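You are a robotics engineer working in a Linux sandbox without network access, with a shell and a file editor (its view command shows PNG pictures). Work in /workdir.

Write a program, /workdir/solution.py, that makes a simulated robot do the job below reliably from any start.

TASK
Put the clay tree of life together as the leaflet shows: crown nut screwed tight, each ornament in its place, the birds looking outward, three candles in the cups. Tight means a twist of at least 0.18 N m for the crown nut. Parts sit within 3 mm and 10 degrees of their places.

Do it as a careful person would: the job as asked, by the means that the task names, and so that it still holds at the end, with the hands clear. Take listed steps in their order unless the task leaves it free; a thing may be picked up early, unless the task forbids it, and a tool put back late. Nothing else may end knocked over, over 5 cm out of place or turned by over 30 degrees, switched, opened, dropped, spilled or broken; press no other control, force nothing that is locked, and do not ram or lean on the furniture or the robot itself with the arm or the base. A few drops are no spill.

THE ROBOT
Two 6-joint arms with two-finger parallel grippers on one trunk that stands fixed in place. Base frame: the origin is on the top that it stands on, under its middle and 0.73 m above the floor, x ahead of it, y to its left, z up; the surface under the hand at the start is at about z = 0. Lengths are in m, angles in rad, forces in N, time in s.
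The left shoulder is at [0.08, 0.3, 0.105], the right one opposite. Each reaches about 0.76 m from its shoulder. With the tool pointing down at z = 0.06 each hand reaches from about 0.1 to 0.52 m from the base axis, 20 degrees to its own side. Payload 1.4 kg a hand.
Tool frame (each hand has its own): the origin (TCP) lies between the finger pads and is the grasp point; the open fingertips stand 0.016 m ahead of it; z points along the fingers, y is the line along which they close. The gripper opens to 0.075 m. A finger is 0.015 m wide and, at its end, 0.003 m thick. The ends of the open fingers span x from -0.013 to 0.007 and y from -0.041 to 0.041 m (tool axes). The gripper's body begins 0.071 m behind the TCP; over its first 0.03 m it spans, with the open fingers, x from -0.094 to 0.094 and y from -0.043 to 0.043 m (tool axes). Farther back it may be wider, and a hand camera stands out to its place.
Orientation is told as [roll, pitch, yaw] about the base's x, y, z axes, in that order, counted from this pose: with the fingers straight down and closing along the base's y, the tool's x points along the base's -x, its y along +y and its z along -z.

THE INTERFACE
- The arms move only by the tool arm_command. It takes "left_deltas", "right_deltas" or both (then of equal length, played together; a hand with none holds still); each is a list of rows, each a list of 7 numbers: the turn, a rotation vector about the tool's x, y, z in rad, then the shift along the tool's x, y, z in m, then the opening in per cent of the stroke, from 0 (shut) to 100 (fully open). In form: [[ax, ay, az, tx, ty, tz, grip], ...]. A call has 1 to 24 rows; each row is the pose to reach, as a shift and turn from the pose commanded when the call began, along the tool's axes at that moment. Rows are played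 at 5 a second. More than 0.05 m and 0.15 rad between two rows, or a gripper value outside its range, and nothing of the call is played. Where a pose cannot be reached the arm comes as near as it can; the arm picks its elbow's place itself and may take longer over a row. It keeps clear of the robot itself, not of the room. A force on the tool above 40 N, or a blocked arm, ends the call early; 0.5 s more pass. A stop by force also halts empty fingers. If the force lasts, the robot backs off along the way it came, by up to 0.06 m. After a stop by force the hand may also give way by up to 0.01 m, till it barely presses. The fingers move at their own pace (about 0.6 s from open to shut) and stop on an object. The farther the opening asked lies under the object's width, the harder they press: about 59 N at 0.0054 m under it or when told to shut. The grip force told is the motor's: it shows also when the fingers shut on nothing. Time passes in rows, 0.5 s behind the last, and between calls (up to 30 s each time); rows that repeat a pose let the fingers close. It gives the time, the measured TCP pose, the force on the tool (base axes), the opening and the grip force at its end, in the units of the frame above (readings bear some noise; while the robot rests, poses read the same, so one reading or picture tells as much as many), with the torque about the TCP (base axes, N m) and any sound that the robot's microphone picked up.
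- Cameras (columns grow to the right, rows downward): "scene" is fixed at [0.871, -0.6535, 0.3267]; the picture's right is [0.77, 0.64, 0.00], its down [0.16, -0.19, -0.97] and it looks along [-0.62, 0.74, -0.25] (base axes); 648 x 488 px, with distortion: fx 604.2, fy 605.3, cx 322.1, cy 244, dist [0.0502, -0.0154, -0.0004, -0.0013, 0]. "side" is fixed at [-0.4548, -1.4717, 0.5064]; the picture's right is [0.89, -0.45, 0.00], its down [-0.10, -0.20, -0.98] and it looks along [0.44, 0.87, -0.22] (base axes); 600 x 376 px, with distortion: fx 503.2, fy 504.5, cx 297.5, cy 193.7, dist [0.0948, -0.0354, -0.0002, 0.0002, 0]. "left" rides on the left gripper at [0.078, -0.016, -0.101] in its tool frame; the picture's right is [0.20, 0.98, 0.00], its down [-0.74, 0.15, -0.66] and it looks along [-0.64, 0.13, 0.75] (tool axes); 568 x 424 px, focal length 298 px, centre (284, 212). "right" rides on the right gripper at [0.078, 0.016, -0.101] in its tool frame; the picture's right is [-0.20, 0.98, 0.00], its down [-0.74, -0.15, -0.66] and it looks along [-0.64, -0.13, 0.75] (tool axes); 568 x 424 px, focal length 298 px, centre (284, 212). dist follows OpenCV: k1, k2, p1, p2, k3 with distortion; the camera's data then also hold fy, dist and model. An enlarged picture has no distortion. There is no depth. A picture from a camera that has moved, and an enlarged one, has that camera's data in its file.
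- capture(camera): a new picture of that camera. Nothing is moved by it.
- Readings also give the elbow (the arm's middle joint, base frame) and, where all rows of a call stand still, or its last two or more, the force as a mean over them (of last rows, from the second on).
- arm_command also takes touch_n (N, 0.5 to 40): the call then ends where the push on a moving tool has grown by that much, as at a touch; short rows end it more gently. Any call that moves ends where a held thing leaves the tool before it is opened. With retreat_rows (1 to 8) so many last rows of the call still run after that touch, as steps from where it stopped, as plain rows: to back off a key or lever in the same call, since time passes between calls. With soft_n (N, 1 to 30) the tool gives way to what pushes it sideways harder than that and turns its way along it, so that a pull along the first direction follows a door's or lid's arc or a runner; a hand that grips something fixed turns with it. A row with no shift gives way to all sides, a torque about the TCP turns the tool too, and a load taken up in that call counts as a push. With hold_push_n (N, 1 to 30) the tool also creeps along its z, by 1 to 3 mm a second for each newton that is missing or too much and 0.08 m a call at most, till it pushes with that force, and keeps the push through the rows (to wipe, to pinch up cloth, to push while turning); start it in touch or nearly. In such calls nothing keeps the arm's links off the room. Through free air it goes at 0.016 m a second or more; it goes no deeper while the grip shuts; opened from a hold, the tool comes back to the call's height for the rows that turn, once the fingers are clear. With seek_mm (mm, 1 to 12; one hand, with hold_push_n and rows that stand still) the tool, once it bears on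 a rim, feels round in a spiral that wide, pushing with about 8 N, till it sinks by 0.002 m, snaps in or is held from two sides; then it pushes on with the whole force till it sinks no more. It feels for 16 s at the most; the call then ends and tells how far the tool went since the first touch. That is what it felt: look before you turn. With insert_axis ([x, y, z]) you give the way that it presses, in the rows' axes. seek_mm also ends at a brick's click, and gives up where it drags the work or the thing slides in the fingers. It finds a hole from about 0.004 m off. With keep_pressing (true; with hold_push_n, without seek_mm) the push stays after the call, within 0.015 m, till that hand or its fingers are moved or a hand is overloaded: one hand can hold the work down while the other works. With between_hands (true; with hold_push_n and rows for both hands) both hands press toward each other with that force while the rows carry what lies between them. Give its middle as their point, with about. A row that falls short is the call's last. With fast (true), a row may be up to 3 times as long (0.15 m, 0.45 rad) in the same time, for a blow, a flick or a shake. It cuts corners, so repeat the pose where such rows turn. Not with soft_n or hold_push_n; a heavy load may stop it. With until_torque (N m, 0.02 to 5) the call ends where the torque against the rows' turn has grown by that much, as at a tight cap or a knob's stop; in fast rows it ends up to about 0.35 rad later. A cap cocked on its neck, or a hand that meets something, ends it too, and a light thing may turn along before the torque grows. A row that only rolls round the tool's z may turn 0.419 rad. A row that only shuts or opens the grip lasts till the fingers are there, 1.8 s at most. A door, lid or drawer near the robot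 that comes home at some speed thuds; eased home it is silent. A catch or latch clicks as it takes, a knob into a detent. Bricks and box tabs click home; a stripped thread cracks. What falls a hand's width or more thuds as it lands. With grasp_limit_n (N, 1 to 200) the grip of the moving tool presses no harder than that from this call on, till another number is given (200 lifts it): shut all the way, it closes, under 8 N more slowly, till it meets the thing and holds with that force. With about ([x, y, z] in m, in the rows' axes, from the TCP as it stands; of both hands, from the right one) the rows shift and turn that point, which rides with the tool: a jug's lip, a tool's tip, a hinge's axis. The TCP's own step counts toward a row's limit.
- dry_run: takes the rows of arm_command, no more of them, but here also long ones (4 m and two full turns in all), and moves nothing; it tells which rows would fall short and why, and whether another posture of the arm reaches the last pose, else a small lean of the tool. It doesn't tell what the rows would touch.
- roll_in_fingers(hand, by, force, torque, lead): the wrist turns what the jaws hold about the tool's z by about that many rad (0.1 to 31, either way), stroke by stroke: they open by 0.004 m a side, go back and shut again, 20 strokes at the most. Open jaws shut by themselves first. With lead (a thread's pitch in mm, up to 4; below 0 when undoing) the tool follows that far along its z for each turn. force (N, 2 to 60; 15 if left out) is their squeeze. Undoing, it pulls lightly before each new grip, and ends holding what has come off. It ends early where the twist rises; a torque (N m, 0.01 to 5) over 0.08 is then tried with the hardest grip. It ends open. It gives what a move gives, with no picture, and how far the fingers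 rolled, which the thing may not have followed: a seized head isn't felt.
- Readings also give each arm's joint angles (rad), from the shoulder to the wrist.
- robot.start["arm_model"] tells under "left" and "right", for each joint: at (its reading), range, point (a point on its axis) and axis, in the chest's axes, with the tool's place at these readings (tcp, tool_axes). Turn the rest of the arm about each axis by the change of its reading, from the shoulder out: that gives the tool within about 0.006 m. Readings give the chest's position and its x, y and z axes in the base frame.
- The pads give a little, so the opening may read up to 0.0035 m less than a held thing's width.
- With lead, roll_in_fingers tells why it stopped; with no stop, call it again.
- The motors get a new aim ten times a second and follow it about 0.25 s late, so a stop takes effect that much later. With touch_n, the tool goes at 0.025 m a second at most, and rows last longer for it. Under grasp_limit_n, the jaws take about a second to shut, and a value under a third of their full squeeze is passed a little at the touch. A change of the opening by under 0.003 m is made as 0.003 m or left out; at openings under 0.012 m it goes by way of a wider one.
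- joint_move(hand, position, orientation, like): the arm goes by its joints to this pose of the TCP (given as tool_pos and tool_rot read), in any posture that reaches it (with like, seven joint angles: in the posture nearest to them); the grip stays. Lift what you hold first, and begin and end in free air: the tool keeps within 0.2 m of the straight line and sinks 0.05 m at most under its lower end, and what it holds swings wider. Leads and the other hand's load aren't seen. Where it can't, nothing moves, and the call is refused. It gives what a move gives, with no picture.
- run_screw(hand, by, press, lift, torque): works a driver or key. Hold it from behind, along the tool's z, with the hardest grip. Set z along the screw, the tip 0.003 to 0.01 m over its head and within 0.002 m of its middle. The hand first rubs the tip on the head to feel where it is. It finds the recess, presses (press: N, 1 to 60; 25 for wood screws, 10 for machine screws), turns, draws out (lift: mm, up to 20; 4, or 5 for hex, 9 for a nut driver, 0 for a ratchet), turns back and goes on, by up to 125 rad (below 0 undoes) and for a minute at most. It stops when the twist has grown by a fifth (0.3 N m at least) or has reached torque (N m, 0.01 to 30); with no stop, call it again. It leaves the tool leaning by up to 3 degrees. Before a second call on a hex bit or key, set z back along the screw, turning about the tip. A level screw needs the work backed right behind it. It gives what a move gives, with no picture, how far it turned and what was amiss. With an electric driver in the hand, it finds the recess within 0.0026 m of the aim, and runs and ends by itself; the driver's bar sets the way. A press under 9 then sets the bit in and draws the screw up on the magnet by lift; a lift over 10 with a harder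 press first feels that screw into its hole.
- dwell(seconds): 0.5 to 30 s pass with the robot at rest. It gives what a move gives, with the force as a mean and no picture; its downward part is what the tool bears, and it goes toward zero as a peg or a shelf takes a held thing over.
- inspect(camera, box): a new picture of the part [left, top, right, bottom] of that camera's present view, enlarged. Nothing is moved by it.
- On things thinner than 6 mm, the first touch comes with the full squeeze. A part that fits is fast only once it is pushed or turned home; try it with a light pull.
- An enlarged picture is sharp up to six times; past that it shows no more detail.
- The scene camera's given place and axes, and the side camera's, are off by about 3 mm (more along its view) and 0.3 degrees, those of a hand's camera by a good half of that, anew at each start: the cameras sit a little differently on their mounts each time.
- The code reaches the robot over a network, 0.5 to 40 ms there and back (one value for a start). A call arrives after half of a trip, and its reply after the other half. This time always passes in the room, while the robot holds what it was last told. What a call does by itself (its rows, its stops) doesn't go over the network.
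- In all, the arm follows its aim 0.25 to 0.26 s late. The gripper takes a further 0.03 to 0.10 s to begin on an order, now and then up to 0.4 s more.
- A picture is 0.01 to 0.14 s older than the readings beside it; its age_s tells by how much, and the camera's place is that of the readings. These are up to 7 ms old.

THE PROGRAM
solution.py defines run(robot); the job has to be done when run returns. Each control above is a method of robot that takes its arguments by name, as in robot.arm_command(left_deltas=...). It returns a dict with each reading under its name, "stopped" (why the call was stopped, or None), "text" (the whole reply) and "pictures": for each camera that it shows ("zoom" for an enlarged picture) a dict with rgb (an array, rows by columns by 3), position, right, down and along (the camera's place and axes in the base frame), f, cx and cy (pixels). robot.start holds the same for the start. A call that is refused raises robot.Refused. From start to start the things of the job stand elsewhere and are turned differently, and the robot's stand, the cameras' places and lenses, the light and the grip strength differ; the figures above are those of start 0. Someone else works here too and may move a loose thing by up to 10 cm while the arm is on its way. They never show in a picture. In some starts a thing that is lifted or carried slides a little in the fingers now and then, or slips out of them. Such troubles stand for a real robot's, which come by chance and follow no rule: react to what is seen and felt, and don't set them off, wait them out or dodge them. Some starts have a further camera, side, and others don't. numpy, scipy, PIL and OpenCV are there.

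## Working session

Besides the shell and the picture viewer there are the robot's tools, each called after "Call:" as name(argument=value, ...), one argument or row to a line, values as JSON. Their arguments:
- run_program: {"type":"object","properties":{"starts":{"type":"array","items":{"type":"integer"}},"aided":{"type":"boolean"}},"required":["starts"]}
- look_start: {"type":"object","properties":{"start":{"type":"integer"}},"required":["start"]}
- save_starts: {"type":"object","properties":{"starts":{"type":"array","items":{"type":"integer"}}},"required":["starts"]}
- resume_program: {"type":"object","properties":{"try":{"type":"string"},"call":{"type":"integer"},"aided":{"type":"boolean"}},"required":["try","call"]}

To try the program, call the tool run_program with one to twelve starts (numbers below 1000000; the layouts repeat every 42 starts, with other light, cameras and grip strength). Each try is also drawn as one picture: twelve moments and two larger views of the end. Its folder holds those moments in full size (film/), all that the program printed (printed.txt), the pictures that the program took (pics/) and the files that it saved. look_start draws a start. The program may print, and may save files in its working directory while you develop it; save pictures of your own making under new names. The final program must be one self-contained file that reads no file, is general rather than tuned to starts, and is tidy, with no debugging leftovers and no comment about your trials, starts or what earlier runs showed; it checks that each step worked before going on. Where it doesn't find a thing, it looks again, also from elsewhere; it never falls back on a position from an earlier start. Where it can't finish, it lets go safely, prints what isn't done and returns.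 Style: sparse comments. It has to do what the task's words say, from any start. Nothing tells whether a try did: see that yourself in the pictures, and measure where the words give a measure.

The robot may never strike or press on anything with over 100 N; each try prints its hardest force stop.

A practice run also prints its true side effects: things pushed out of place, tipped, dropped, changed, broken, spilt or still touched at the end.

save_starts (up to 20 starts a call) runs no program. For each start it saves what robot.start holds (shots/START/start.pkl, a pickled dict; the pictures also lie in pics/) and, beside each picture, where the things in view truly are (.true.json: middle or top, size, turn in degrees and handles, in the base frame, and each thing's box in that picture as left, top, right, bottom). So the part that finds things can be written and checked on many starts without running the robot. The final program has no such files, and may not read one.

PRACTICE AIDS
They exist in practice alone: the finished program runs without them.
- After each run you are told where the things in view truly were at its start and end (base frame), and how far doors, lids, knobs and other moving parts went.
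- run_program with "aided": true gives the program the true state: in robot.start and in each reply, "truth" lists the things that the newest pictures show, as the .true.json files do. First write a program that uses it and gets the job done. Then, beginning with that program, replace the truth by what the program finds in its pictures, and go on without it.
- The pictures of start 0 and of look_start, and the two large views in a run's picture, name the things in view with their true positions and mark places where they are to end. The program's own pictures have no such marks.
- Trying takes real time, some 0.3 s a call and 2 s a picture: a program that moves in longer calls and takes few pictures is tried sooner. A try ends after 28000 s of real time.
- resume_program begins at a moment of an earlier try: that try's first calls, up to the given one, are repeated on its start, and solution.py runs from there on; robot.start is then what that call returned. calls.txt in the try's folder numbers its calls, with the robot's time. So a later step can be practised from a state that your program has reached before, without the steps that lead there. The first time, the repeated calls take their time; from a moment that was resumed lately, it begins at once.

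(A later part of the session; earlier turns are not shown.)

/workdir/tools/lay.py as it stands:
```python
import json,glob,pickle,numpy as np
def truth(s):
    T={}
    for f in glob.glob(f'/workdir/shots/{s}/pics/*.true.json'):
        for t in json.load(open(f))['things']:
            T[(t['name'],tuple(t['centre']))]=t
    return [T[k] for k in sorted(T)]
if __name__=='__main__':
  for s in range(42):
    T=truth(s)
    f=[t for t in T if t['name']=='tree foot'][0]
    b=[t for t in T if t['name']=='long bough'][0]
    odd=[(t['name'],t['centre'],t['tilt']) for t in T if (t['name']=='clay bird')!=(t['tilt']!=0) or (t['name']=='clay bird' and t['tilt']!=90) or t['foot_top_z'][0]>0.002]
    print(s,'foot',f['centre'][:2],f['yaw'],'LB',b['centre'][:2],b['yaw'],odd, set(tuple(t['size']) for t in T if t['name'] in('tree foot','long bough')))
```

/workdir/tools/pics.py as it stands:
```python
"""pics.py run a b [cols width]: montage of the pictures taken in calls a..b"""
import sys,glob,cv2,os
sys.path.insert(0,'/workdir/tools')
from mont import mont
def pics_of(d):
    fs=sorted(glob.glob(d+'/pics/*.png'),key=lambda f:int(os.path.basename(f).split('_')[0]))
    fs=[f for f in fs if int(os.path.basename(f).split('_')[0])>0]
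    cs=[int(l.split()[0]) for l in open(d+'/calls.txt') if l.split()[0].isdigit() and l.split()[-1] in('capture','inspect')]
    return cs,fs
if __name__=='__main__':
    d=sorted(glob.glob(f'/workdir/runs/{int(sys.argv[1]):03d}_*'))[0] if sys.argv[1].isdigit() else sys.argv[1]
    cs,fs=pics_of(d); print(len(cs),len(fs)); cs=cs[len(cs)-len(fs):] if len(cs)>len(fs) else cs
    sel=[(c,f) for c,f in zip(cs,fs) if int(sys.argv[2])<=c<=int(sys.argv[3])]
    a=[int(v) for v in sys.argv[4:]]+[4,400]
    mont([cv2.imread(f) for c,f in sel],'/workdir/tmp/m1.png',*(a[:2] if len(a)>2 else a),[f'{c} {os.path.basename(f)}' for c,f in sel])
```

```bash
cd /workdir; cat tools/harness.py; cat tools/offline.py; wc -l tools/*
```

```text
# ---- development harness
import pickle, time, base64, zlib, os, sys, traceback
np.set_printoptions(precision=1, suppress=True, linewidth=190)
SHOTS = []; T00 = time.time(); JOB = None; DRAW = True
LOG = open('log.txt', 'w')
def log(*a): print(*a, file=LOG, flush=True)
def draw(view, items, name):
    SHOTS.append(name)
    if not DRAW: return
    im = view.rgb[:, :, ::-1].astype(np.uint8).copy()
    for k, (s, T) in enumerate(items):
        h = view.hands + [o for j, (s2, P) in enumerate(list(items)) if j != k for o in outlines(view, s2, P)]
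        X, n, a, b = contour(view, s, T, h, 5)
        for p in view.pixels(X): cv2.circle(im, (int(p[0] * 16 - 8), int(p[1] * 16 - 8)), 14, (255, 255, 255), -1, cv2.LINE_AA, 4)
    cv2.imwrite(f"d{len(SHOTS):04d}_{name.replace(' ', '_')}.jpg", im, [cv2.IMWRITE_JPEG_QUALITY, 80])
class Counted:
    def __init__(s, robot): s._r = robot; s.n = 0; s.t = 0; s.pics = 0
    def __getattr__(s, k):
        f = getattr(s._r, k)
        if k in ('start', 'Refused'): return f
        def g(**kw):
            r = f(**kw); s.n += 1; s.t = r.get('time_s', s.t); s.last = r; s.pics += k in ('capture', 'inspect')
            if r.get('stopped'): log('   !! STOP', s.n, r['stopped'])
            for l in r.get('text', '').split('\n'):
                if 'sound' in l or 'heard' in l: log('   !! SOUND', s.n, l)
            return r
        return g
def save_state(job, name):
    ix = lambda t: job.things.index(t) if t in job.things else None
    st = dict(things=[(t.kind.name, t.pose, ix(t.host)) for t in job.things], fixtures=[(t.kind.name, t.pose) for t in job.fixtures], fence=job.unseen.kind.fence,
              parts=[(ix(p.part), p.seat) for p in job.steps], flags={k: getattr(job, k) for k in ('surveyed', 'stand_chosen', 'tight', 'lost_at')},
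              arms=[{k: v for k, v in a.__dict__.items() if k in ('flaws', 'aim', 'bias', 'sense', 'grip', 'told_lens', 'sightings', 'held', 'screen', 'window')} for a in job.arms],
              loads=[ix(a.load) for a in job.arms], call=job.robot.n, rng=job.rng.bit_generator.state)
    pickle.dump(st, open(f'state_{job.robot.n:04d}_{name.replace(" ", "_")}.pkl', 'wb'))
def load_state(job, st):
    job.things = [Thing(job.kinds[n], T) for n, T, h in st['things']]; job.fixtures = [Thing(job.kinds[n], T) for n, T in st['fixtures']]
    job.unseen.kind.fence = st['fence']; at = lambda k: None if k is None else job.things[k]
    for t, s in zip(job.things, st['things']): t.host = at(s[2])
    for p, (k, seat) in zip(job.steps, st['parts']):
        p.part = at(k)
        if p.name in ('foot', 'crown nut'): p.seat = seat
    job.foot = job.things[0]; job.__dict__.update(st['flags']); job.rng.bit_generator.state = st['rng']
    for a, d, k in zip(job.arms, st['arms'], st['loads']): a.__dict__.update(d); a.assume(a.flaws); a.load = at(k)
    job.robot.n = st['call'] + 2
_recognise = recognise
def recognise(patches, kinds, others):
    r = _recognise(patches, kinds, others); score, kind, T = r
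    name = f"rec{len(patches)} {kind.name if kind else None} {score:.2f}"
    if kind:
        draw(patches[-1].view, [(kind.shape, T)], name)
        log('     ', len(SHOTS), name, apply(T, kind.centre) * 1e3, 'tilt', round(angle(T[:3, 2], EZ) / DEG), 'low', round(apply(T, kind.points)[:, 2].min() * 1e3, 1))
    return r
_find_board = find_board
def find_board(views, masks, corners, places):
    score, T = _find_board(views, masks, corners, places); log('   board', corners[2] * 1e3, round(score, 2), T[:3, 3] * 1e3, round(heading(T) / DEG, 1))
    return score, T
_find_disc = find_disc
def find_disc(view):
    r = _find_disc(view); log('      disc', round(r[0], 2), r[1] * 1e3); return r
_calibrate = calibrate
def calibrate(arm, foot, movable):
    r = _calibrate(arm, foot, movable); log('      calib', arm.hand, len(arm.sightings), 'worst', round(r[1], 1), r[0][:3, 3] * 1e3); return r
_fit = Table.fit
def fit(self, views, thing, belief, reaches, start=None):
    f = _fit(self, views, thing, belief, reaches, start); who = sys._getframe(1).f_code.co_name; c = thing.kind.centre
    if start is None and (who != "spot_foot" or f.score > 0.5):
        n0 = len(SHOTS) + 1
        if who != 'anchored' or f.score < 0.4:
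            for v in (views[-1:] if who == 'locate' else views if who != 'follow_host' or f.score < 0.4 else []): draw(v, [(thing.kind.shape, f.pose)], f'{who} {thing.kind.name} {f.score:.2f}')
        P = thing.kind.like(f.pose, thing.pose)
        log('      ', who, thing.kind.name, len(views), round(f.score, 2), 'deg', gap(thing.pose, P)[:3] / DEG, 'mm', (apply(P, c) - thing.centre) * 1e3, f'd{n0}' if len(SHOTS) >= n0 else '', f'c{self.robot.n}')
    return f
Table.fit = fit
def traced(cls, name, before=None, after=None):
    f = getattr(cls, name)
    def g(*a, **k):
        if before: before(*a, **k)
        r = f(*a, **k)
        if after: after(r, *a, **k)
        return r
    setattr(cls, name, g)
def stamp(job): return f'[call {job.robot.n} t {job.robot.t:.0f} real {time.time() - T00:.0f}]'
def tiltof(G): return round(angle(G[:3, 2], -EZ) / DEG)
for _n in ('begin', 'fill', 'stand_foot', 'screw', 'straighten', 'review', 'recover'):
    traced(Job, _n, lambda job, place, _n=_n: (log(_n.upper(), place.name, stamp(job)), save_state(job, _n + '_' + place.name)))
traced(Job, 'carry', lambda job, leg: log('  carry', leg.thing.kind.name, leg.thing.centre * 1e3, 'tilt', round(angle(leg.thing.pose[:3, 2], EZ) / DEG), leg.arm.hand, 'cost', round(leg.cost, 2), 'w', leg.width * 1e3, 'in part', tiltof(leg.grasp), 'on table', tiltof(leg.thing.pose @ leg.grasp), '->', leg.end.name, leg.end.pose[:3, 3] * 1e3, stamp(job)))
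traced(Job, 'choose_stand', None, lambda r, job: log('  stand', job.foot.pose[:3, 3] * 1e3, round(heading(job.foot.pose) / DEG), '->', job.steps[0].seat[:3, 3] * 1e3, round(heading(job.steps[0].seat) / DEG)))
traced(Job, 'bear', None, lambda r, job, arm, goal, h, *a, **k: log('    bear', round(h * 1e3, 1), 'off', (arm.load.pose[:3, 3] - goal[:3, 3] - h * EZ) * 1e3, 'tilt', round(angle(arm.load.pose[:3, 2], goal[:3, 2]) / DEG, 1), 'F', arm.reply[arm.hand + '_ft_force'], 'w', round(arm.opening * 1e3, 1)))
traced(Job, 'fit_load', None, lambda r, job, arm, *a: log('    !! SLID' if r > 0.007 else '    load off', round(r * 1e3, 1)) if r > 0.004 else None)
traced(Job, 'post', None, lambda r, job, arm, point, *a: log('    post', len(r), ((r[-1].tool @ r[-1].lens)[:3, 3] - point) * 1e3, 'own', ((arm.tool @ arm.lens)[:3, 3] - point) * 1e3, stamp(job)))
traced(Job, 'best_stroke', None, lambda r, job, thing, *a: log('    stroke', r[0].hand, 'w', r[2] * 1e3, 'tilt', tiltof(r[1]), 'by', round(r[3] / DEG)))
traced(Job, 'swivel', None, lambda r, job, arm, start, axis, a0, a, *_, **k: log('    swivel', round(a / DEG), 'off', gap(swivelled(start, a, axis), arm.tool)[3:] * 1e3, 'F', arm.reply[arm.hand + '_ft_force'], 'T', arm.reply[arm.hand + '_wrist_torque'], 'z', round(arm.tool[2, 3] * 1e3, 1)) if a else None)
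traced(Job, 'nut_dots', None, lambda r, job, *a: log('    dots', round(abs(r), 3), round(np.angle(r) / DEG / 10, 1), 'tree', round(heading(job.foot.pose) / DEG, 1), job.foot.pose[:2, 3] * 1e3))
traced(Job, 'thread_left', None, lambda r, job, *a: log('    thread left', round(r * 1e3, 2), stamp(job)))
for _n in ('search', 'find_foot', 'learn_both', 'lay_aside', 'check', 'set_down', 'insert', 'descend'): traced(Job, _n, lambda job, *a, _n=_n: log('   ', _n, stamp(job)))
traced(Job, 'search', None, lambda r, job, *a: log('   searched: missing', [k.name for k in job.missing()], 'unsure', [t.kind.name for t in job.things if t.glimpse], stamp(job)))
_pinch = Hands.pinch
def pinch(arm, width, squeeze):
    try: _pinch(arm, width, squeeze)
    finally: log('    pinch', round(width * 1e3, 1), '->', round(arm.opening * 1e3, 1), arm.reply[arm.hand + '_gripper_force'])
Hands.pinch = staticmethod(pinch)
TROUBLES = []; MAXT = 8
def _tinit(self, *a):
    TROUBLES.append(type(self))
    if TROUBLES.count(Trouble) > MAXT: log('ABORT', *a); JOB.reviewed = True
    Exception.__init__(self, *a); log('  !! TROUBLE', type(self).__name__, *a, [f.name for f in traceback.extract_stack()[-7:-1] if f.name != 'g'], stamp(JOB))
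Trouble.__init__ = _tinit
def setup(robot):
    global JOB
    JOB = job = Job(Counted(robot))
    if STATE: load_state(job, pickle.loads(zlib.decompress(base64.b64decode(STATE))))
    return job
def run(robot):
    job = setup(robot)
    try: job.work()
    finally:
        job.finish(); save_state(job, 'end'); print(stamp(job), 'pics', job.robot.pics)
"""offline.py start [seed slip shove]: runs solution.py on the stand-in"""
import sys,os,time,shutil
os.environ['OMP_NUM_THREADS']=os.environ['OPENBLAS_NUM_THREADS']='1'
SRC=os.environ.get('SRC','/workdir/solution.py'); s=int(sys.argv[1]); d=f'/workdir/tmp/off{s}'; shutil.rmtree(d,ignore_errors=True); os.makedirs(d); os.chdir(d)
exec(compile(open(SRC).read(),SRC,'exec')); exec(compile(open('/workdir/tools/fake.py').read(),'/workdir/tools/fake.py','exec'))
_a=[float(v) for v in sys.argv[2:]]+[0,0,0]
FAKE=Fake(s,make_kinds(),int(_a[0]),slip=_a[1],shove=_a[2]); _t=time.time()
run(FAKE)
print('EVENTS',FAKE.events); print('HITS',len(FAKE.hits),FAKE.hits[:8]); print('start',s,'sim',round(FAKE.t),'calls',FAKE.calls,'pics',FAKE.pics,'real',round(time.time()-_t))

_F=[t for t in FAKE.things if t.kind.name=='foot'][0]; _P=_F.kind.like(_F.pose,pose(spin(2,-np.pi/2)))
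_st=leaflet_steps(FAKE.K); _st[0].seat=_P; _bad=[]
for p in _st[1:]:
    if p.name=='crown nut': p.seat[2,3]=.1382
    c=[t for t in FAKE.things if t.kind is p.kind and t.host and norm(t.pose[:3,3]-p.pose[:3,3])<0.003 and t.kind.apart(t.pose,p.pose)<10*DEG]
    if c: p.part=Thing(p.kind,p.kind.like(c[0].pose,p.pose))
    else: _bad.append(p.name)
print('RESULT',s,'OK' if not _bad and FAKE.tight else 'FAIL',_bad,FAKE.tight)
    5 tools/batch.sh
   10 tools/build.py
   63 tools/dev.py
    3 tools/ed.py
  145 tools/fake.py
   25 tools/grid.py
  119 tools/harness.py
   28 tools/kin.py
   14 tools/lay.py
   16 tools/mont.py
   18 tools/offline.py
   15 tools/pics.py
    0 tools/quiet.txt
   28 tools/runs.py
    7 tools/show.py
    7 tools/world.py
  503 total
```

```bash
cd /workdir; cat tools/fake.py; cat tools/runs.py tools/dev.py
```

```text
# kinematic stand-in for the robot, for logic tests. exec after the solution's source.
import pickle,sys
sys.path.insert(0,'/workdir/tools')
from lay import truth as _truth
_RGB={BLUE:(50,65,140),PINK:(200,55,105),GREEN:(45,115,55),RED:(180,45,38),ORANGE:(215,85,30),YELLOW:(200,180,50),TEAL:(50,135,140),PURPLE:(105,45,150),WOOD:(225,200,150),GREY:(215,215,210),DARK:(35,35,35),METAL:(130,125,115)}
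_N={'tree foot':'foot','long bough':'long bough','short bough':'short bough','clay pomegranate':'pomegranate','clay cactus':'cactus','clay flower':['pink flower','orange flower'],'clay bird':['teal bird','yellow bird'],'purple candle':'candle','trunk bead':'bead','crown nut':'crown nut'}
def finger0(side,_c={}):
    cuts = [(16, -5.5, 6, 2.2), (-16, -30, 8, 6.5), (-32, -44, 9.5, 12), (-50, -88, 12, 22), (-62, -94, 14, 28)]
    if side not in _c: _c[side]=[Piece(DARK, [(x, side * y, z) for z, x0, x1, thick in pair for x in (x0, x1) for y in (0, thick)]) for pair in zip(cuts, cuts[1:])]
    return _c[side]
def fake_things(K,s):
    import os
    f=f'/workdir/worlds/{s}.pkl'
    if os.path.exists(f): return [Thing(K[n],T) for n,T in pickle.load(open(f,'rb'))]
    LEAF=pickle.load(open('/workdir/tmp/leaflets.pkl','rb')); LEAF[0]=(np.array([0.54,0,0]),1); LEAF[13]=(np.array([0.54,-0.3,0]),1)
    out=[]; rng=np.random.default_rng(s); cnt={}
    for t in _truth(s):
        n=_N[t['name']]
        if isinstance(n,list): cnt[t['name']]=i=cnt.get(t['name'],s)+1; n=n[i%2]
        k=K[n]; R=spin(2,t['yaw']*DEG)@spin(0,t['tilt']*DEG*(rng.choice([-1,1]) if 'bird' in n else 1))
        out.append(Thing(k,shifted(k.resting(R),[*t['centre'][:2],0])))
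    for n,p in pickle.load(open('/workdir/tmp/racks.pkl','rb'))[s].items():
        for d in sorted(itertools.product(np.arange(-6,7)*.003,repeat=2),key=norm):
            r=Thing(K[n],pose(None,p+[*d,0]))
            if min(distances([r],t.balls[None],0.)[0] for t in out if not(s==24 and 'bird' in t.kind.name and t.pose[2,2]>.9))>0.001: break
        out.append(r)
    return out+[Thing(K['leaflet'],pose(None,[*LEAF[s][0][:2],0]))]
class Fake:
    class Refused(Exception): pass
    def __init__(f,s,K,seed=0,quiet=False,slip=0.0,shove=0.0):
        f.rng=np.random.default_rng(1000*seed+s); f.K=K; f.things=fake_things(K,s); S=pickle.load(open(f'/workdir/shots/{s}/start.pkl','rb'))
        f.t=0; f.calls=0; f.pics=0; f.arm={}; f.hits=[]; f.events=[]; f.slip=slip; f.shove=shove; f.turned=0; f.squeeze=0; f.tight=False; f.twist=0
        class NR:
            start=S
            def capture(_,camera): return S
        for h in HANDS:
            a=Arm(NR(),h); a.assume(FLAWS+FLAW_SPREAD*f.rng.normal(size=24)*np.r_[[.5]*3,[.8]*3,[.5]*18]); a.cmd=forward(h,a.reading); a.held=None; f.arm[h]=a
        f.scene=View(S['pictures']['scene'])
        f.start=f.reply(); f.start['pictures']={c:f.capture(c)['pictures'][c] for c in ('left','right','scene')}; f.start['truth']=_truth(s)
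    def reply(f,stopped=None):
        r=dict(stopped=stopped,text='',time_s=f.t); f.calls+=1
        for h,a in f.arm.items():
            T=forward(h,a.reading); r[h+'_tool_pos']=T[:3,3].round(4).tolist(); r[h+'_tool_rot']=Rotation.from_matrix(T[:3,:3]@DOWN).as_euler('xyz').round(3).tolist()
            r[h+'_grip_width']=a.opening; r[h+'_ft_force']=r[h+'_mean force']=[0,0,0]; r[h+'_wrist_torque']=[0,0,f.twist]; r[h+'_gripper_force']=0
        return r
    def render(f,camera,box=None):
        f.pics+=1
        a=f.arm.get(camera); v0=a.wide if a else f.scene; told=forward(camera,a.reading)@a.told_lens if a else v0.pose; true=a.tool@a.lens if a else v0.pose
        z=1 if box is None else v0.size[0]/(box[2]-box[0]); c=v0.centre if box is None else (v0.centre-box[:2])*z
        w,h=v0.size; pic=dict(rgb=np.zeros((h//2,w//2,3)),position=told[:3,3],right=told[:3,0],down=told[:3,1],along=told[:3,2],f=v0.f*z/2,cx=c[0]/2,cy=c[1]/2)
        v=View(pic); v.pose=true; rays=v.rays(np.stack(np.meshgrid(np.arange(w//2)+.5,np.arange(h//2)+.5),-1)).astype(np.float32)
        im=np.zeros((h//2,w//2,3),np.float32)+(170,122,78); near=np.zeros(im.shape[:2],np.float32)
        for sh,T in [([slab(GREY,[(0,2),(3,2),(151.5,259),(148.5,259)],-210.5,210.5)] if t.kind.name=='leaflet' else t.kind.shape,t.pose) for t in f.things]+[([Piece(RED,[(15.2*np.cos(a+b),15.2*np.sin(a+b),26+z) for b,z in((-.14,0),(.14,0),(0,2.2),(0,-2.2))]+[(14*np.cos(a),14*np.sin(a),26)]) for a in np.arange(10)*np.pi/5],t.pose) for t in f.things if t.kind.name=='crown nut']+([(finger0(k),T) for k,(_,T) in zip((1,-1),a.fingers())]+a.fingers()[2:] if a else []):
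            for o in outlines(v,sh,T):
                if not o.whole and o.colour!=DARK: continue
                m=np.zeros(near.shape,np.uint8); cv2.fillConvexPoly(m,np.clip((o.polygon-.5)*8,-1e6,1e6).round().astype(np.int32),1,shift=3); i=np.nonzero(m)
                if not len(i[0]): continue
                d=(rays[i]@o.front.astype(np.float32)).min(1); k=(d>near[i])&(d>(rays[i]@o.back.astype(np.float32)).max(1)); i=(i[0][k],i[1][k]); near[i]=d[k]; im[i]=_RGB[o.colour]
        im=cv2.resize(im,(int(w),int(h)),interpolation=cv2.INTER_LINEAR)
        return dict(pic,rgb=im.astype(np.uint8),f=v0.f*z,cx=c[0],cy=c[1],**({} if a else dict(dist=[0]*5,fy=v0.f*z)))
    def capture(f,camera): return dict(pictures={camera:f.render(camera)})
    def inspect(f,camera,box): return dict(pictures={'zoom':f.render(camera,np.array(box,float))})
    def dwell(f,seconds): f.t+=seconds; return f.reply()
    def carry(f,thing,T):
        D=T@inv(thing.pose)
        for t in f.things:
            if t.carried_by(thing): t.pose=D@t.pose
    def seats(f,thing):
        for t in f.things:
            n=t.kind.name
            if t is thing or t.carried_by(thing): continue
            m=thing.kind.name
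            if m in('long bough','bead','short bough','crown nut'):
                if n=='foot': yield t,t.pose@pose(None,[0,0,{'long bough':.0505,'bead':.0763,'short bough':.1122,'crown nut':max(.1382,.144-f.turned/2/np.pi*.001)}[m]])
            elif m=='candle':
                for p in {'long bough':[(.135,0,.038),(-.135,0,.038)],'crown nut':[(0,0,.018)]}.get(n,[]): yield t,t.pose@pose(None,p)
            elif m!='foot':
                for p in {'foot':[(x,y,.0215) for x in(-.036,.036) for y in(-.041,.041)],'long bough':[(.09,0,.0188),(-.09,0,.0188)],'short bough':[(.052,0,.0265),(-.052,0,.0265)]}.get(n,[]): yield t,t.pose@pose(None,p)
    def release(f,a,dropped=False):
        t=a.held[0]; a.held=None; was=t.host; t.host=None
        for host,S in f.seats(t):
            e=t.pose[:3,3]-S[:3,3]
            if norm(e[:2])<0.003 and -0.006<e[2]<(0.1 if t.kind.name in('long bough','bead','short bough') else 0.012) and t.pose[2,2]>0.97:
                yaw=heading(t.pose)
                if 'bough' in t.kind.name: yaw=heading(S)+np.clip(wrap(2*(yaw-heading(S)))/2,-.15,.15)+(np.pi if abs(wrap(yaw-heading(S)))>1.6 else 0)
                f.carry(t,pose(spin(2,yaw),S[:3,3])); t.host=host; was or f.events.append(('seated',t.kind.name,(e*1e3).round(1).tolist())); return
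        low=apply(t.pose,t.kind.points)[:,2].min(); c=t.centre
        if low>0.01: f.events.append(('DROP',t.kind.name,round(low,3))); c=c+f.rng.normal(size=3)*0.02*(t.kind.radius<0.05)
        else: f.events.append(('table',t.kind.name,round(low,4)))
        up=t.pose[2,:3]; k=t.kind
        if k.round and k.shank>0.012 and (low>0.01 or up[2]<0.999):
            cz=min([r[2,2] for r in k.rests[1:]],key=lambda z:abs(np.arccos(np.clip(z,-1,1))-np.arccos(np.clip(up[2],-1,1)))); u=unit([up[0]+1e-3,up[1],0])*np.sqrt(max(1-cz*cz,0))+[0,0,cz]
        elif 'bird' in k.name: u=EY*np.sign(up[1]+1e-9)
        else: u=EZ if up[2]>0.7 else unit([up[0],up[1],0])
        R=swing(t.pose[:3,:3]@unit(u),EZ)@t.pose[:3,:3]; f.carry(t,shifted(k.resting(R),[c[0],c[1],0]))
    def go(f,a,T,grip=None):
        q,room=inverse(a.hand,T); q=np.clip(q,JOINT_LOW,JOINT_HIGH); lag=FRICTION_LAG; q=q+f.rng.normal(size=6)*6e-4*(np.abs(T-a.cmd).max()>1e-9); a.cmd=T
        a.reading=np.clip(a.reading,q-lag,q+lag); stop=None
        if a.held:
            t,G=a.held; before=heading(t.pose); f.carry(t,a.tool@G)
            if t.kind.name=='crown nut' and t.host:
                f.turned+=wrap(before-heading(t.pose)); over=f.turned-5.8*2*np.pi
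                t.pose=pose(spin(2,heading(t.pose)),[*t.host.pose[:2,3],max(.1382,.144-f.turned/2/np.pi*.001)])
                if over>0:
                    f.turned-=over
                    if f.squeeze>25: P=t.pose; f.carry(t.host,swivelled(t.host.pose,-over)); t.pose=P; f.tight=True; f.twist=0.38
            if f.rng.random()<f.slip and a.tool[2,3]>0.06 and not t.host:
                if f.rng.random()<0.3: f.release(a,True); a.opening=0; stop='the held thing left the tool'
                else: d=f.rng.uniform(.003,.018); a.held=(t,nudged(G,np.r_[0,f.rng.normal()*.04,0,d*unit(a.tool[2,:3]*[-1,0,-1])],np.zeros(3))); f.events.append(('slid',t.kind.name,round(d*1e3),f.calls))
        elif grip and f.rng.random()<f.shove:
            t=min([t for t in f.things if t.kind.colour is not None and t.host is None],key=lambda t:norm(t.centre-a.tool[:3,3]))
            for _ in range(20):
                P=nudged(t.pose,np.r_[0,0,f.rng.normal()*.3,f.rng.uniform(-.07,.07,2),0]); X=apply(P,t.kind.balls)
                if (t.kind.name!='foot' or not any(e[:2]==('shoved','foot') for e in f.events)) and norm(t.centre-a.tool[:3,3])>0.1 and 0.1<P[0,3]<0.5 and distances([u for u in f.things if not u.carried_by(t)],X[None],0.)[0]>0.015: f.carry(t,P); f.events.append(('shoved',t.kind.name)); break
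        if grip is not None:
            w=grip*STROKE/100
            if a.held and w>a.opening+0.001: f.release(a)
            if not a.held and w<a.opening:
                for t in f.things:
                    if t.kind.colour is None: continue
                    X=apply(inv(a.tool)@t.pose,t.kind.field.skin); k=(X[:,2]<0.016)&(X[:,2]>-0.02)&(X[:,0]<0.007)&(X[:,0]>-0.006-(0.016-X[:,2])*0.76)&(np.abs(X[:,1])<a.opening/2+.001)
                    if k.sum()>3 and np.ptp(X[k,1])>w:
                        w=np.ptp(X[k,1])-0.001; off=(X[k,1].max()+X[k,1].min())/2
                        if t.host is None: f.carry(t,shifted(t.pose,-off*a.tool[:3,1]))
                        a.held=(t,inv(a.tool)@t.pose); t.host or f.events.append(('grip',t.kind.name,round(off*1e3,1))); break
            if not a.held or w>a.opening-0.1: a.opening=max(w,a.opening) if (a.held and grip==0 and w==0) else w
        others=[t for t in f.things if not(a.held and t.carried_by(a.held[0]))]
        X,r=a.balls(a.q,a.opening); r=r-np.where(r>0.006,0.005,0)
        for t in others:
            d=distances([t],X[None],r)[0]
            if d<-0.0015: i=int(np.argmin(t.kind.field(apply(inv(t.pose),X))-r)); f.hits.append((round(f.t,1),a.hand,t.kind.name,float(round(d,4)),i,(X[i]*1e3).round().tolist(),(t.centre*1e3).round().tolist()))
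        if (X[:,2]-r).min()<-0.002: f.hits.append((round(f.t,1),a.hand,'table',round((X[:,2]-r).min(),4)))
        return stop
    def arm_command(f,left_deltas=None,right_deltas=None,**kw):
        stop=None; f.squeeze=kw.get('grasp_limit_n',f.squeeze); f.twist=0
        for h,rows in (('left',left_deltas),('right',right_deltas)):
            if rows is None: continue
            a=f.arm[h]; rows=np.array(rows); T0=a.cmd; P=[np.eye(4)]+[pose(turn(r[:3]),r[3:6]) for r in rows]
            if not 1<=len(rows)<=24 or any(norm(gap(A,B)[:3])>(0.45 if kw.get('fast') else 0.15) or norm(gap(A,B)[3:])>(0.15 if kw.get('fast') else 0.05) for A,B in zip(P,P[1:])): raise f.Refused('row too long')
            for D,r in zip(P[1:],rows):
                f.t+=0.2; stop=f.go(a,T0@D,r[6])
                if stop: break
        f.t+=0.5; return f.reply(stop)
    def joint_move(f,hand,position,orientation,like=None):
        f.t+=2.5; f.go(f.arm[hand],pose(Rotation.from_euler('xyz',orientation).as_matrix()@DOWN,position)); return f.reply()
# exec after tools/dev.py: replay helpers
import json,pickle,glob,os
from pics import pics_of
class _Stub:
    class Refused(Exception): pass
    def __init__(s,start=0): s.start=pickle.load(open(f'/workdir/shots/{start}/start.pkl','rb')); s.n=0
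    def capture(s,camera): return s.start
def rundir(n): return sorted(glob.glob(f'/workdir/runs/{int(n):03d}_*'))[0] if str(n).isdigit() else n
def job_of(statefile):
    st=pickle.load(open(statefile,'rb')); job=Job(_Stub())
    job.things=[Thing(job.kinds[n],T) for n,T,h in st['things']]; job.fixtures=[Thing(job.kinds[n],T) for n,T in st['fixtures']]
    job.unseen.kind.fence=st['fence']; at=lambda k: None if k is None else job.things[k]
    for t,s in zip(job.things,st['things']): t.host=at(s[2])
    for p,(k,seat) in zip(job.steps,st['parts']):
        p.part=at(k)
        if p.name in('foot','crown nut'): p.seat=seat
    job.foot=job.things[0]; job.__dict__.update(st['flags']); job.rng.bit_generator.state=st['rng']
    for a,d,k in zip(job.arms,st['arms'],st['loads']):
        a.__dict__.update(d); a.assume(a.flaws); a.load=at(k); a.reading=inverse(a.hand,a.aim)[0]; a.opening=a.grip
    return job
def view_of(job,run,call,hand=None,opening=None):
    cs,fs=pics_of(rundir(run)); cs=cs[len(cs)-len(fs):]; f=fs[cs.index(call)]
    pic=json.load(open(f[:-3]+'json')); pic['rgb']=cv2.imread(f)[:,:,::-1]; v=View(pic)
    if hand is None: hand=min((0,1),key=lambda k:norm(v.pose[:3,3]-BASE[HANDS[k]]))
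    a=job.arms[hand]; a.reading=inverse(a.hand,v.pose@inv(a.told_lens))[0]; v.pose=a.camera(a.reading)
    if opening is not None: a.opening=opening
    v.hands=[o for shape,T in a.fingers() for o in outlines(v,shape,T)]
    return v
import sys,glob,pickle,os
sys.path.insert(0,'/workdir/tools')
from mont import mont
import grid
def source(upto='z'): return ''.join(open(f).read() for f in sorted(glob.glob('/workdir/src/?_*.py')) if os.path.basename(f)[0]<=upto)
for _f in sorted(glob.glob('/workdir/src/?_*.py')): exec(compile(open(_f).read(),_f,'exec'))
np.set_printoptions(precision=2,suppress=True,linewidth=170)
def draw(view,items,others=(),up=1,im=None,col=(255,255,255),gain=1):
    if im is None:
        im=(255*(view.rgb[:,:,::-1]/255)**(1/gain)).astype(np.uint8).copy()
        if up!=1: im=cv2.resize(im,None,fx=up,fy=up,interpolation=cv2.INTER_CUBIC)
    for k,(s,T) in enumerate(items):
        h=[o for j,(s2,P) in enumerate(list(items)+list(others)) if j!=k for o in outlines(view,s2,P)]
        X,n,a,b=contour(view,s,T,h,4/up)
        for p in view.pixels(X)*up: cv2.circle(im,(int(p[0]*16-8),int(p[1]*16-8)),14,col,-1,cv2.LINE_AA,4)
    return im
def aspic(view): return dict(rgb=view.rgb.astype(np.uint8),position=view.pose[:3,3],right=view.pose[:3,0],down=view.pose[:3,1],along=view.pose[:3,2],f=view.f,cx=view.centre[0],cy=view.centre[1])
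def rd(r,h):
    T=pose(Rotation.from_euler('xyz',r[h+'_tool_rot']).as_matrix()@DOWN,r[h+'_tool_pos'])
    return T,inverse(h,T)[0]
def sdist(view,piece,T,q):
    uv=view.pixels(apply(inv(view.pose)@T,piece.points)); P=uv[cv2.convexHull(uv.astype(np.float32),returnPoints=False)[:,0]]
    e=np.roll(P,-1,0)-P; k=np.linalg.norm(e,axis=1)>1e-3; n=unit(e[k,::-1]*[1,-1])
    return (q@n.T-(n*P[k]).sum(1)).max(1)
def owned(view,shape,T,others,reach,step=4):
    X,n,a,b=contour(view,shape,T,others,step); uv=view.pixels(X)
    if len(X)<8: return None
    at,cl=find_borders(view,uv,n,a,b,reach)
    own=outlines(view,shape,T); Tc=inv(view.pose)@T
    idx=np.array([k for k,p in enumerate(shape) if Outline(view,p,Tc).shown])
    who=idx[first_hit(view,own,uv-0.3*n)]
    k=cl>0.35
    return (uv+at[:,None]*n)[k],who[k],cl[k]
def bundle(build,P,obs,fixed=(),rounds=(8,5,4,3,3),sig=2.0,belief=None,others=None,colours=None):
    """obs: list of [view,T,T_prior]; P dict of params"""
    names=[k for k in P if k not in fixed]; P=dict(P); P0=dict(P)
    belief=information(0.1,0.03) if belief is None else belief
    for reach in rounds:
        S=build(P); Sd=[build({**P,k:P[k]+0.05}) for k in names]
        H=np.eye(len(names))/sig**2; g=np.array([P[k]-P0[k] for k in names])/sig**2; back=[]; allr=[]
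        for i,o in enumerate(obs):
            v,T,Tp=o; m=owned(v,build(P,colours[i]) if colours and colours[i] else S,T,others[i] if others else [],reach)
            if m is None: back.append(None); continue
            q,who,cl=m
            def res(S2,T2,base=None):
                r=np.zeros(len(q)) if base is None else base.copy()
                for k in np.unique(who):
                    if base is not None and S2[k].points.shape==S[k].points.shape and np.allclose(S2[k].points,S[k].points,atol=1e-9): continue
                    r[who==k]=sdist(v,S2[k],T2,q[who==k])
                return r
            r=res(S,T); allr.append(r)
            A=np.array([(res(s,T,r)-r)/0.05 for s in Sd]).T
            B=np.array([(res(S,nudged(T,e*1e-4))-r)/1e-4 for e in np.eye(6)]).T
            w=cl**2/(1+(r/max(1.2,reach/3))**2)**2/1.5**2
            BB=np.linalg.inv(B.T@(B*w[:,None])+belief); AB=A.T@(B*w[:,None]); gb=B.T@(w*r)+belief@gap(Tp,T)
            H+=A.T@(A*w[:,None])-AB@BB@AB.T; g+=A.T@(w*r)-AB@BB@gb; back.append((BB,AB,gb))
        d=-np.linalg.solve(H,g)
        for k,x in zip(names,d): P[k]+=x
        for o,b in zip(obs,back):
            if b: o[1]=nudged(o[1],-b[0]@(b[2]+b[1].T@d))
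    sd=np.sqrt(np.diag(np.linalg.inv(H)))
    print('mad px',np.median(np.abs(np.concatenate(allr))).round(2),' '.join(f'{k}={P[k]:.2f}({s:.2f})' for k,s in zip(names,sd)))
    return P
```

```bash
cd /workdir; sed -n 235,262p tmp/b_e/13.log | cut -c1-200; grep EVENTS tmp/b_e/13.txt | cut -c1-600; echo; sed -n 230,300p tmp/b_e/7.log | cut -c1-200; grep EVENTS tmp/b_e/7.txt | cut -c1-900;  grep EVENTS tmp/b_e/14.txt | cut -c1-2500
```

```text
FILL long bough [call 254 t 319 real 51]
  carry long bough [459.4  12.2  31.4] tilt 0 right cost 1.96 w 7.0 in part 40 on table 40 -> long bough [288.8 167.9  50.5] [call 254 t 319 real 51]
       locate long bough 1 0.83 deg [-0.   0.  -0.1] mm [-0.3 -0.5  0.2] d118 c257
       locate long bough 2 0.85 deg [ 0. -0.  0.] mm [-0. -0. -0.] d119 c259
       locate long bough 2 0.87 deg [ 0. -0.  0.] mm [-0.   0.   0.1] d120 c261
    pinch 7.0 -> 8.0 0
    bear 25.0 off [-0.3  0.2  0.3] tilt 0.0 F [0, 0, 0] w 8.0
       fit_load long bough 1 0.86 deg [-0. -0. -0.] mm [ 0.1 -0.1 -0.2] d121 c264
    insert [call 264 t 329 real 52]
    post 1 [ -16.3 -177.3   77.5] own [ -16.3 -177.3   77.5] [call 265 t 332 real 52]
       follow_host foot 1 0.3 deg [-0.   0.  -0.1] mm [-4.1  1.5  0. ] d122 c266
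       anchored foot 1 0.29 deg [-0.  -0.1 -0.2] mm [-4.1  0.8  0.1] d123 c266
  !! TROUBLE Trouble the foot is not where it was ['fill', 'carry', 'insert', 'watch'] [call 266 t 332 real 52]
    find_foot [call 268 t 339 real 53]
      disc 0.0 [552. 552.   0.]
      disc 0.0 [552. 552.   0.]
      disc 0.73 [288. 192.   0.]
      disc 0.81 [280. 192.   0.]
       spot_foot foot 1 0.88 deg [-0. -0.  0.] mm [-0.   0.1 -0.1] d124 c275
       fit_load long bough 1 0.86 deg [ 0. -0. -0.] mm [ 0.  -0.1  0.1] d125 c276
    insert [call 276 t 345 real 55]
    post 1 [ -20.  -176.7   77.6] own [ -20.  -176.7   77.6] [call 278 t 353 real 56]
       follow_host foot 1 0.75 deg [0. 0. 0.] mm [-0.1  0.   0. ]  c279
       anchored foot 1 0.76 deg [ 0. -0.  0.] mm [-0.1  0.   0.1]  c279
       fit_load long bough 1 0.86 deg [ 0. -0.  0.] mm [-0.   0.1  0. ] d126 c279
    bear 102.0 off [-0.1 -0.2 -0.2] tilt 0.1 F [0, 0, 0] w 8.0
       anchored foot 1 0.0 deg [0. 0. 0.] mm [0. 0. 0.] d127 c281
  !! TROUBLE Trouble the foot is not where it was ['fill', 'carry', 'insert', 'watch'] [call 281 t 355 real 56]
EVENTS [('shoved', 'long bough'), ('grip', 'foot', np.float64(-0.2)), ('table', 'foot', np.float64(-0.003)), ('shoved', 'candle'), ('grip', 'pomegranate', np.float64(0.0)), ('seated', 'pomegranate', [-0.1, -0.0, -1.0]), ('grip', 'pomegranate', np.float64(-0.2)), ('seated', 'pomegranate', [-0.1, 0.1, -1.0]), ('grip', 'cactus', np.float64(-0.3)), ('seated', 'cactus', [-0.3, 0.2, -0.9]), ('grip', 'cactus', np.float64(0.2)), ('seated', 'cactus', [-0.1, 0.3, -0.9]), ('shoved', 'foot'), ('grip', 'long bough', np.float64(0.1)), ('table', 'long bough', np.float64(-0.0029)), ('grip', 'long bough', np.f

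FILL long bough [call 316 t 370 real 70]
  carry long bough [454.1 246.9  31.4] tilt 0 left cost 1.95 w 7.0 in part 30 on table 30 -> long bough [331.  -69.1  50.5] [call 316 t 370 real 71]
       locate long bough 1 0.84 deg [0.1 0.  0. ] mm [-0.8 -0.3  0.2] d113 c319
       locate long bough 2 0.86 deg [-0.  0. -0.] mm [-0.1 -0.2 -0. ] d114 c321
       locate long bough 2 0.85 deg [ 0.  -0.1 -0. ] mm [-0.  -0.   0.1] d115 c323
    pinch 7.0 -> 8.0 0
    bear 25.0 off [-0.  -0.3  0.3] tilt 0.0 F [0, 0, 0] w 8.0
       fit_load long bough 1 0.85 deg [ 0.2 -0.2 -0.1] mm [-0.4 -0.1 -0.1] d116 c326
    insert [call 326 t 384 real 72]
    post 2 [-224.8 -100.7   37.7] own [-45.  164.6  99.4] [call 328 t 390 real 72]
       follow_host foot 2 0.83 deg [-0.  -0.   0.2] mm [0.2 0.2 0.1]  c330
       anchored foot 1 0.74 deg [-0.  0.  0.] mm [ 0.2 -0.1  0.2]  c330
       anchored foot 1 0.82 deg [-0.  -0.   0.2] mm [0.1 0.3 0.2]  c330
       fit_load long bough 2 0.85 deg [-0.  -0.1  0. ] mm [-0.2  0.1 -0.2] d117 c330
    bear 102.0 off [0.2 0.3 0.1] tilt 0.0 F [0, 0, 0] w 8.0
       anchored foot 1 0.0 deg [0. 0. 0.] mm [0. 0. 0.] d119 c333
       anchored foot 1 0.76 deg [0. 0. 0.] mm [0.1 0.3 0.2]  c333
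       fit_load long bough 1 0.87 deg [-0.   0.2  0. ] mm [0.4 0.1 0.1] d120 c333
    bear 100.5 off [-0.1 -0.  -0.3] tilt 0.1 F [0, 0, 0] w 8.0
    descend [call 334 t 393 real 73]
    bear 93.5 off [ 0.1  0.2 -0. ] tilt 0.1 F [0, 0, 0] w 8.0
       anchored foot 1 0.0 deg [0. 0. 0.] mm [0. 0. 0.] d121 c337
       anchored foot 1 0.74 deg [ 0.  0. -0.] mm [-0.1  0.2  0.1]  c337
       fit_load long bough 1 0.88 deg [-0.1 -0.1 -0.1] mm [-0.  -0.   0.2] d122 c337
    bear 81.5 off [-0.1  0.2 -0.2] tilt 0.1 F [0, 0, 0] w 8.0
    bear -1.0 off [-0.1  0.1 -0. ] tilt 0.0 F [0, 0, 0] w 8.0
       follow_host foot 2 0.78 deg [0.  0.  0.1] mm [ 0.1  0.  -0. ]  c343
       anchored foot 1 0.78 deg [-0.   0.   0.1] mm [-0.  -0.1 -0.1]  c343
       anchored foot 1 0.69 deg [ 0.1 -0.   0. ] mm [-0.2  0.3  0.1]  c343
       sits long bough 2 0.03 deg [-0.3  1.  -4.8] mm [ 0.1  0.8 -0.6] d123 c343
  !! TROUBLE Trouble the long bough is not seen on its seat ['fill', 'carry', 'insert', 'verify'] [call 343 t 399 real 74]
RECOVER long bough [call 343 t 399 real 74]
    find_foot [call 347 t 412 real 74]
      disc 0.76 [328. -72.   0.]
      disc 0.74 [328. -72.   0.]
       spot_foot foot 1 0.77 deg [ 0. -0.  0.] mm [ 0.   0.  -0.1] d125 c352
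    check [call 352 t 417 real 77]
       follow_host foot 1 0.72 deg [-0.   0.   0.2] mm [0.4 0.2 0.1]  c354
       anchored foot 1 0.73 deg [-0.1  0.   0.1] mm [0.4 0.1 0.1]  c354
       sits long bough 1 0.04 deg [3.7 0.6 1.1] mm [-0.2 -0.1  1.1] d126 c354
       follow_host foot 1 0.8 deg [ 0.  -0.   0.2] mm [ 0.1 -0.2  0.1]  c357
       anchored foot 1 0.81 deg [ 0.  -0.   0.1] mm [-0.1 -0.2  0.1]  c357
       sits long bough 1 0.03 deg [ 0.5 -1.1 -1.5] mm [ 0.5 -0.3 -1.7] d127 c357
       follow_host foot 1 0.79 deg [-0. -0. -0.] mm [0.7 0.1 0.1]  c360
       anchored foot 1 0.79 deg [ 0.  -0.  -0.1] mm [0.9 0.1 0.2]  c360
       sits long bough 1 0.01 deg [-0.  -0.5 -1.4] mm [0.6 0.1 0.1] d128 c360
    check [call 360 t 438 real 79]
       follow_host foot 1 0.75 deg [0. 0. 0.] mm [ 0.2 -0.1  0. ]  c363
       anchored foot 1 0.76 deg [0.  0.1 0.1] mm [ 0.2 -0.  -0.1]  c363
       sits long bough 1 0.04 deg [ 1.1 -4.5  1.2] mm [-0.9 -0.9  4.9] d129 c363
       follow_host foot 1 0.74 deg [0. 0. 0.] mm [ 0.7  0.2 -0. ]  c366
       anchored foot 1 0.74 deg [0. 0. 0.] mm [0.7 0.2 0. ]  c366
       sits long bough 1 0.03 deg [-0.7 -0.6  1.3] mm [0.5 0.1 1.2] d130 c366
       follow_host foot 1 0.76 deg [ 0. -0. -0.] mm [-0.  0.  0.]  c369
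       anchored foot 1 0.76 deg [ 0. -0. -0.] mm [ 0.  0. -0.]  c369
       sits long bough 1 0.06 deg [-1.9  2.8  0.2] mm [-2.   0.2 -2.3] d131 c369
    search [call 369 t 466 real 80]
      132 rec1 long bough 0.16 [ 344.1 -145.1   31.4] tilt 9 low -11.6
   searched: missing ['long bough'] unsure [] [call 468 t 631 real 95]
FILL long bough [call 468 t 631 real 95]
    check [call 468 t 631 real 95]
       follow_host foot 1 0.77 deg [-0. -0.  0.] mm [ 0.4  0.1 -0.1]  c471
       anchored foot 1 0.77 deg [-0. -0. -0.] mm [ 0.4  0.  -0.1]  c471
       sits long bough 1 0.05 deg [ 1.  -1.6  0.3] mm [ 0.9 -0.2  1.4] d133 c471
       follow_host foot 1 0.75 deg [-0.   0.  -0.1] mm [0.4 0.4 0. ]  c473
       anchored foot 1 0.75 deg [-0.1  0.  -0. ] mm [ 0.4  0.4 -0.1]  c473
       sits long bough 1 0.01 deg [-0.1 -0.1  0.1] mm [ 0.  -0.1 -1.5] d134 c473
       follow_host foot 1 0.69 deg [-0.  0.  0.] mm [-0.2 -0.1  0. ]  c477
       anchored foot 1 0.69 deg [-0.  0.  0.] mm [-0.1 -0.1  0.2]  c477
       sits long bough 1 0.01 deg [0.9 0.1 1.1] mm [ 0.2 -0.  -1.8] d135 c477
    search [call 477 t 653 real 96]
EVENTS [('shoved', 'pomegranate'), ('shoved', 'orange flower'), ('grip', 'pomegranate', np.float64(-0.1)), ('seated', 'pomegranate', [-0.0, -0.0, -0.7]), ('grip', 'pomegranate', np.float64(0.3)), ('seated', 'pomegranate', [-0.4, -0.2, -1.0]), ('grip', 'cactus', np.float64(0.3)), ('seated', 'cactus', [-0.3, 0.5, -1.0]), ('grip', 'cactus', np.float64(0.1)), ('seated', 'cactus', [0.0, -0.0, -0.8]), ('grip', 'candle', np.float64(0.3)), ('table', 'candle', np.float64(-0.0029)), ('shoved', 'orange flower'), ('grip', 'long bough', np.float64(0.3)), ('slid', 'long bough', 10, 169), ('DROP', 'long bough', np.float64(0.039)), ('shoved', 'candle'), ('shoved', 'candle'), ('shoved',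 'orange flower'), ('shoved', 'candle'), ('shoved', 'orange flower'), ('shoved', 'candle'), ('shoved', 'candle'), ('shoved', 'orange flower'), ('shoved', 'candle'), ('shoved', 'candle'), ('shoved', 'orange flower'), ('shov
EVENTS [('shoved', 'candle'), ('shoved', 'pomegranate'), ('shoved', 'candle'), ('shoved', 'cactus'), ('shoved', 'cactus'), ('grip', 'pomegranate', np.float64(-0.1)), ('seated', 'pomegranate', [-0.1, 0.0, -0.1]), ('grip', 'pomegranate', np.float64(0.2)), ('seated', 'pomegranate', [0.0, -0.0, -0.9]), ('shoved', 'candle'), ('shoved', 'crown nut'), ('shoved', 'bead'), ('shoved', 'cactus'), ('shoved', 'bead'), ('shoved', 'cactus'), ('shoved', 'cactus'), ('shoved', 'foot'), ('shoved', 'candle'), ('shoved', 'bead'), ('shoved', 'bead'), ('shoved', 'candle'), ('shoved', 'cactus'), ('shoved', 'bead'), ('grip', 'cactus', np.float64(-0.2)), ('seated', 'cactus', [0.2, 0.5, -0.7]), ('shoved', 'pink flower'), ('grip', 'cactus', np.float64(0.2)), ('slid', 'cactus', 5, 426), ('seated', 'cactus', [-0.2, -0.1, -0.7]), ('grip', 'long bough', np.float64(0.2)), ('seated', 'long bough', [-0.6, -0.2, -1.1]), ('shoved', 'pink flower'), ('shoved', 'pink flower'), ('grip', 'pink flower', np.float64(-0.0)), ('table', 'pink flower', np.float64(-0.0032)), ('grip', 'pink flower', np.float64(0.1)), ('seated', 'pink flower', [-0.2, 0.1, -1.5]), ('shoved', 'short bough'), ('grip', 'orange flower', np.float64(0.5)), ('shoved', 'candle'), ('seated', 'orange flower', [-0.1, 0.2, -1.6])]
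```

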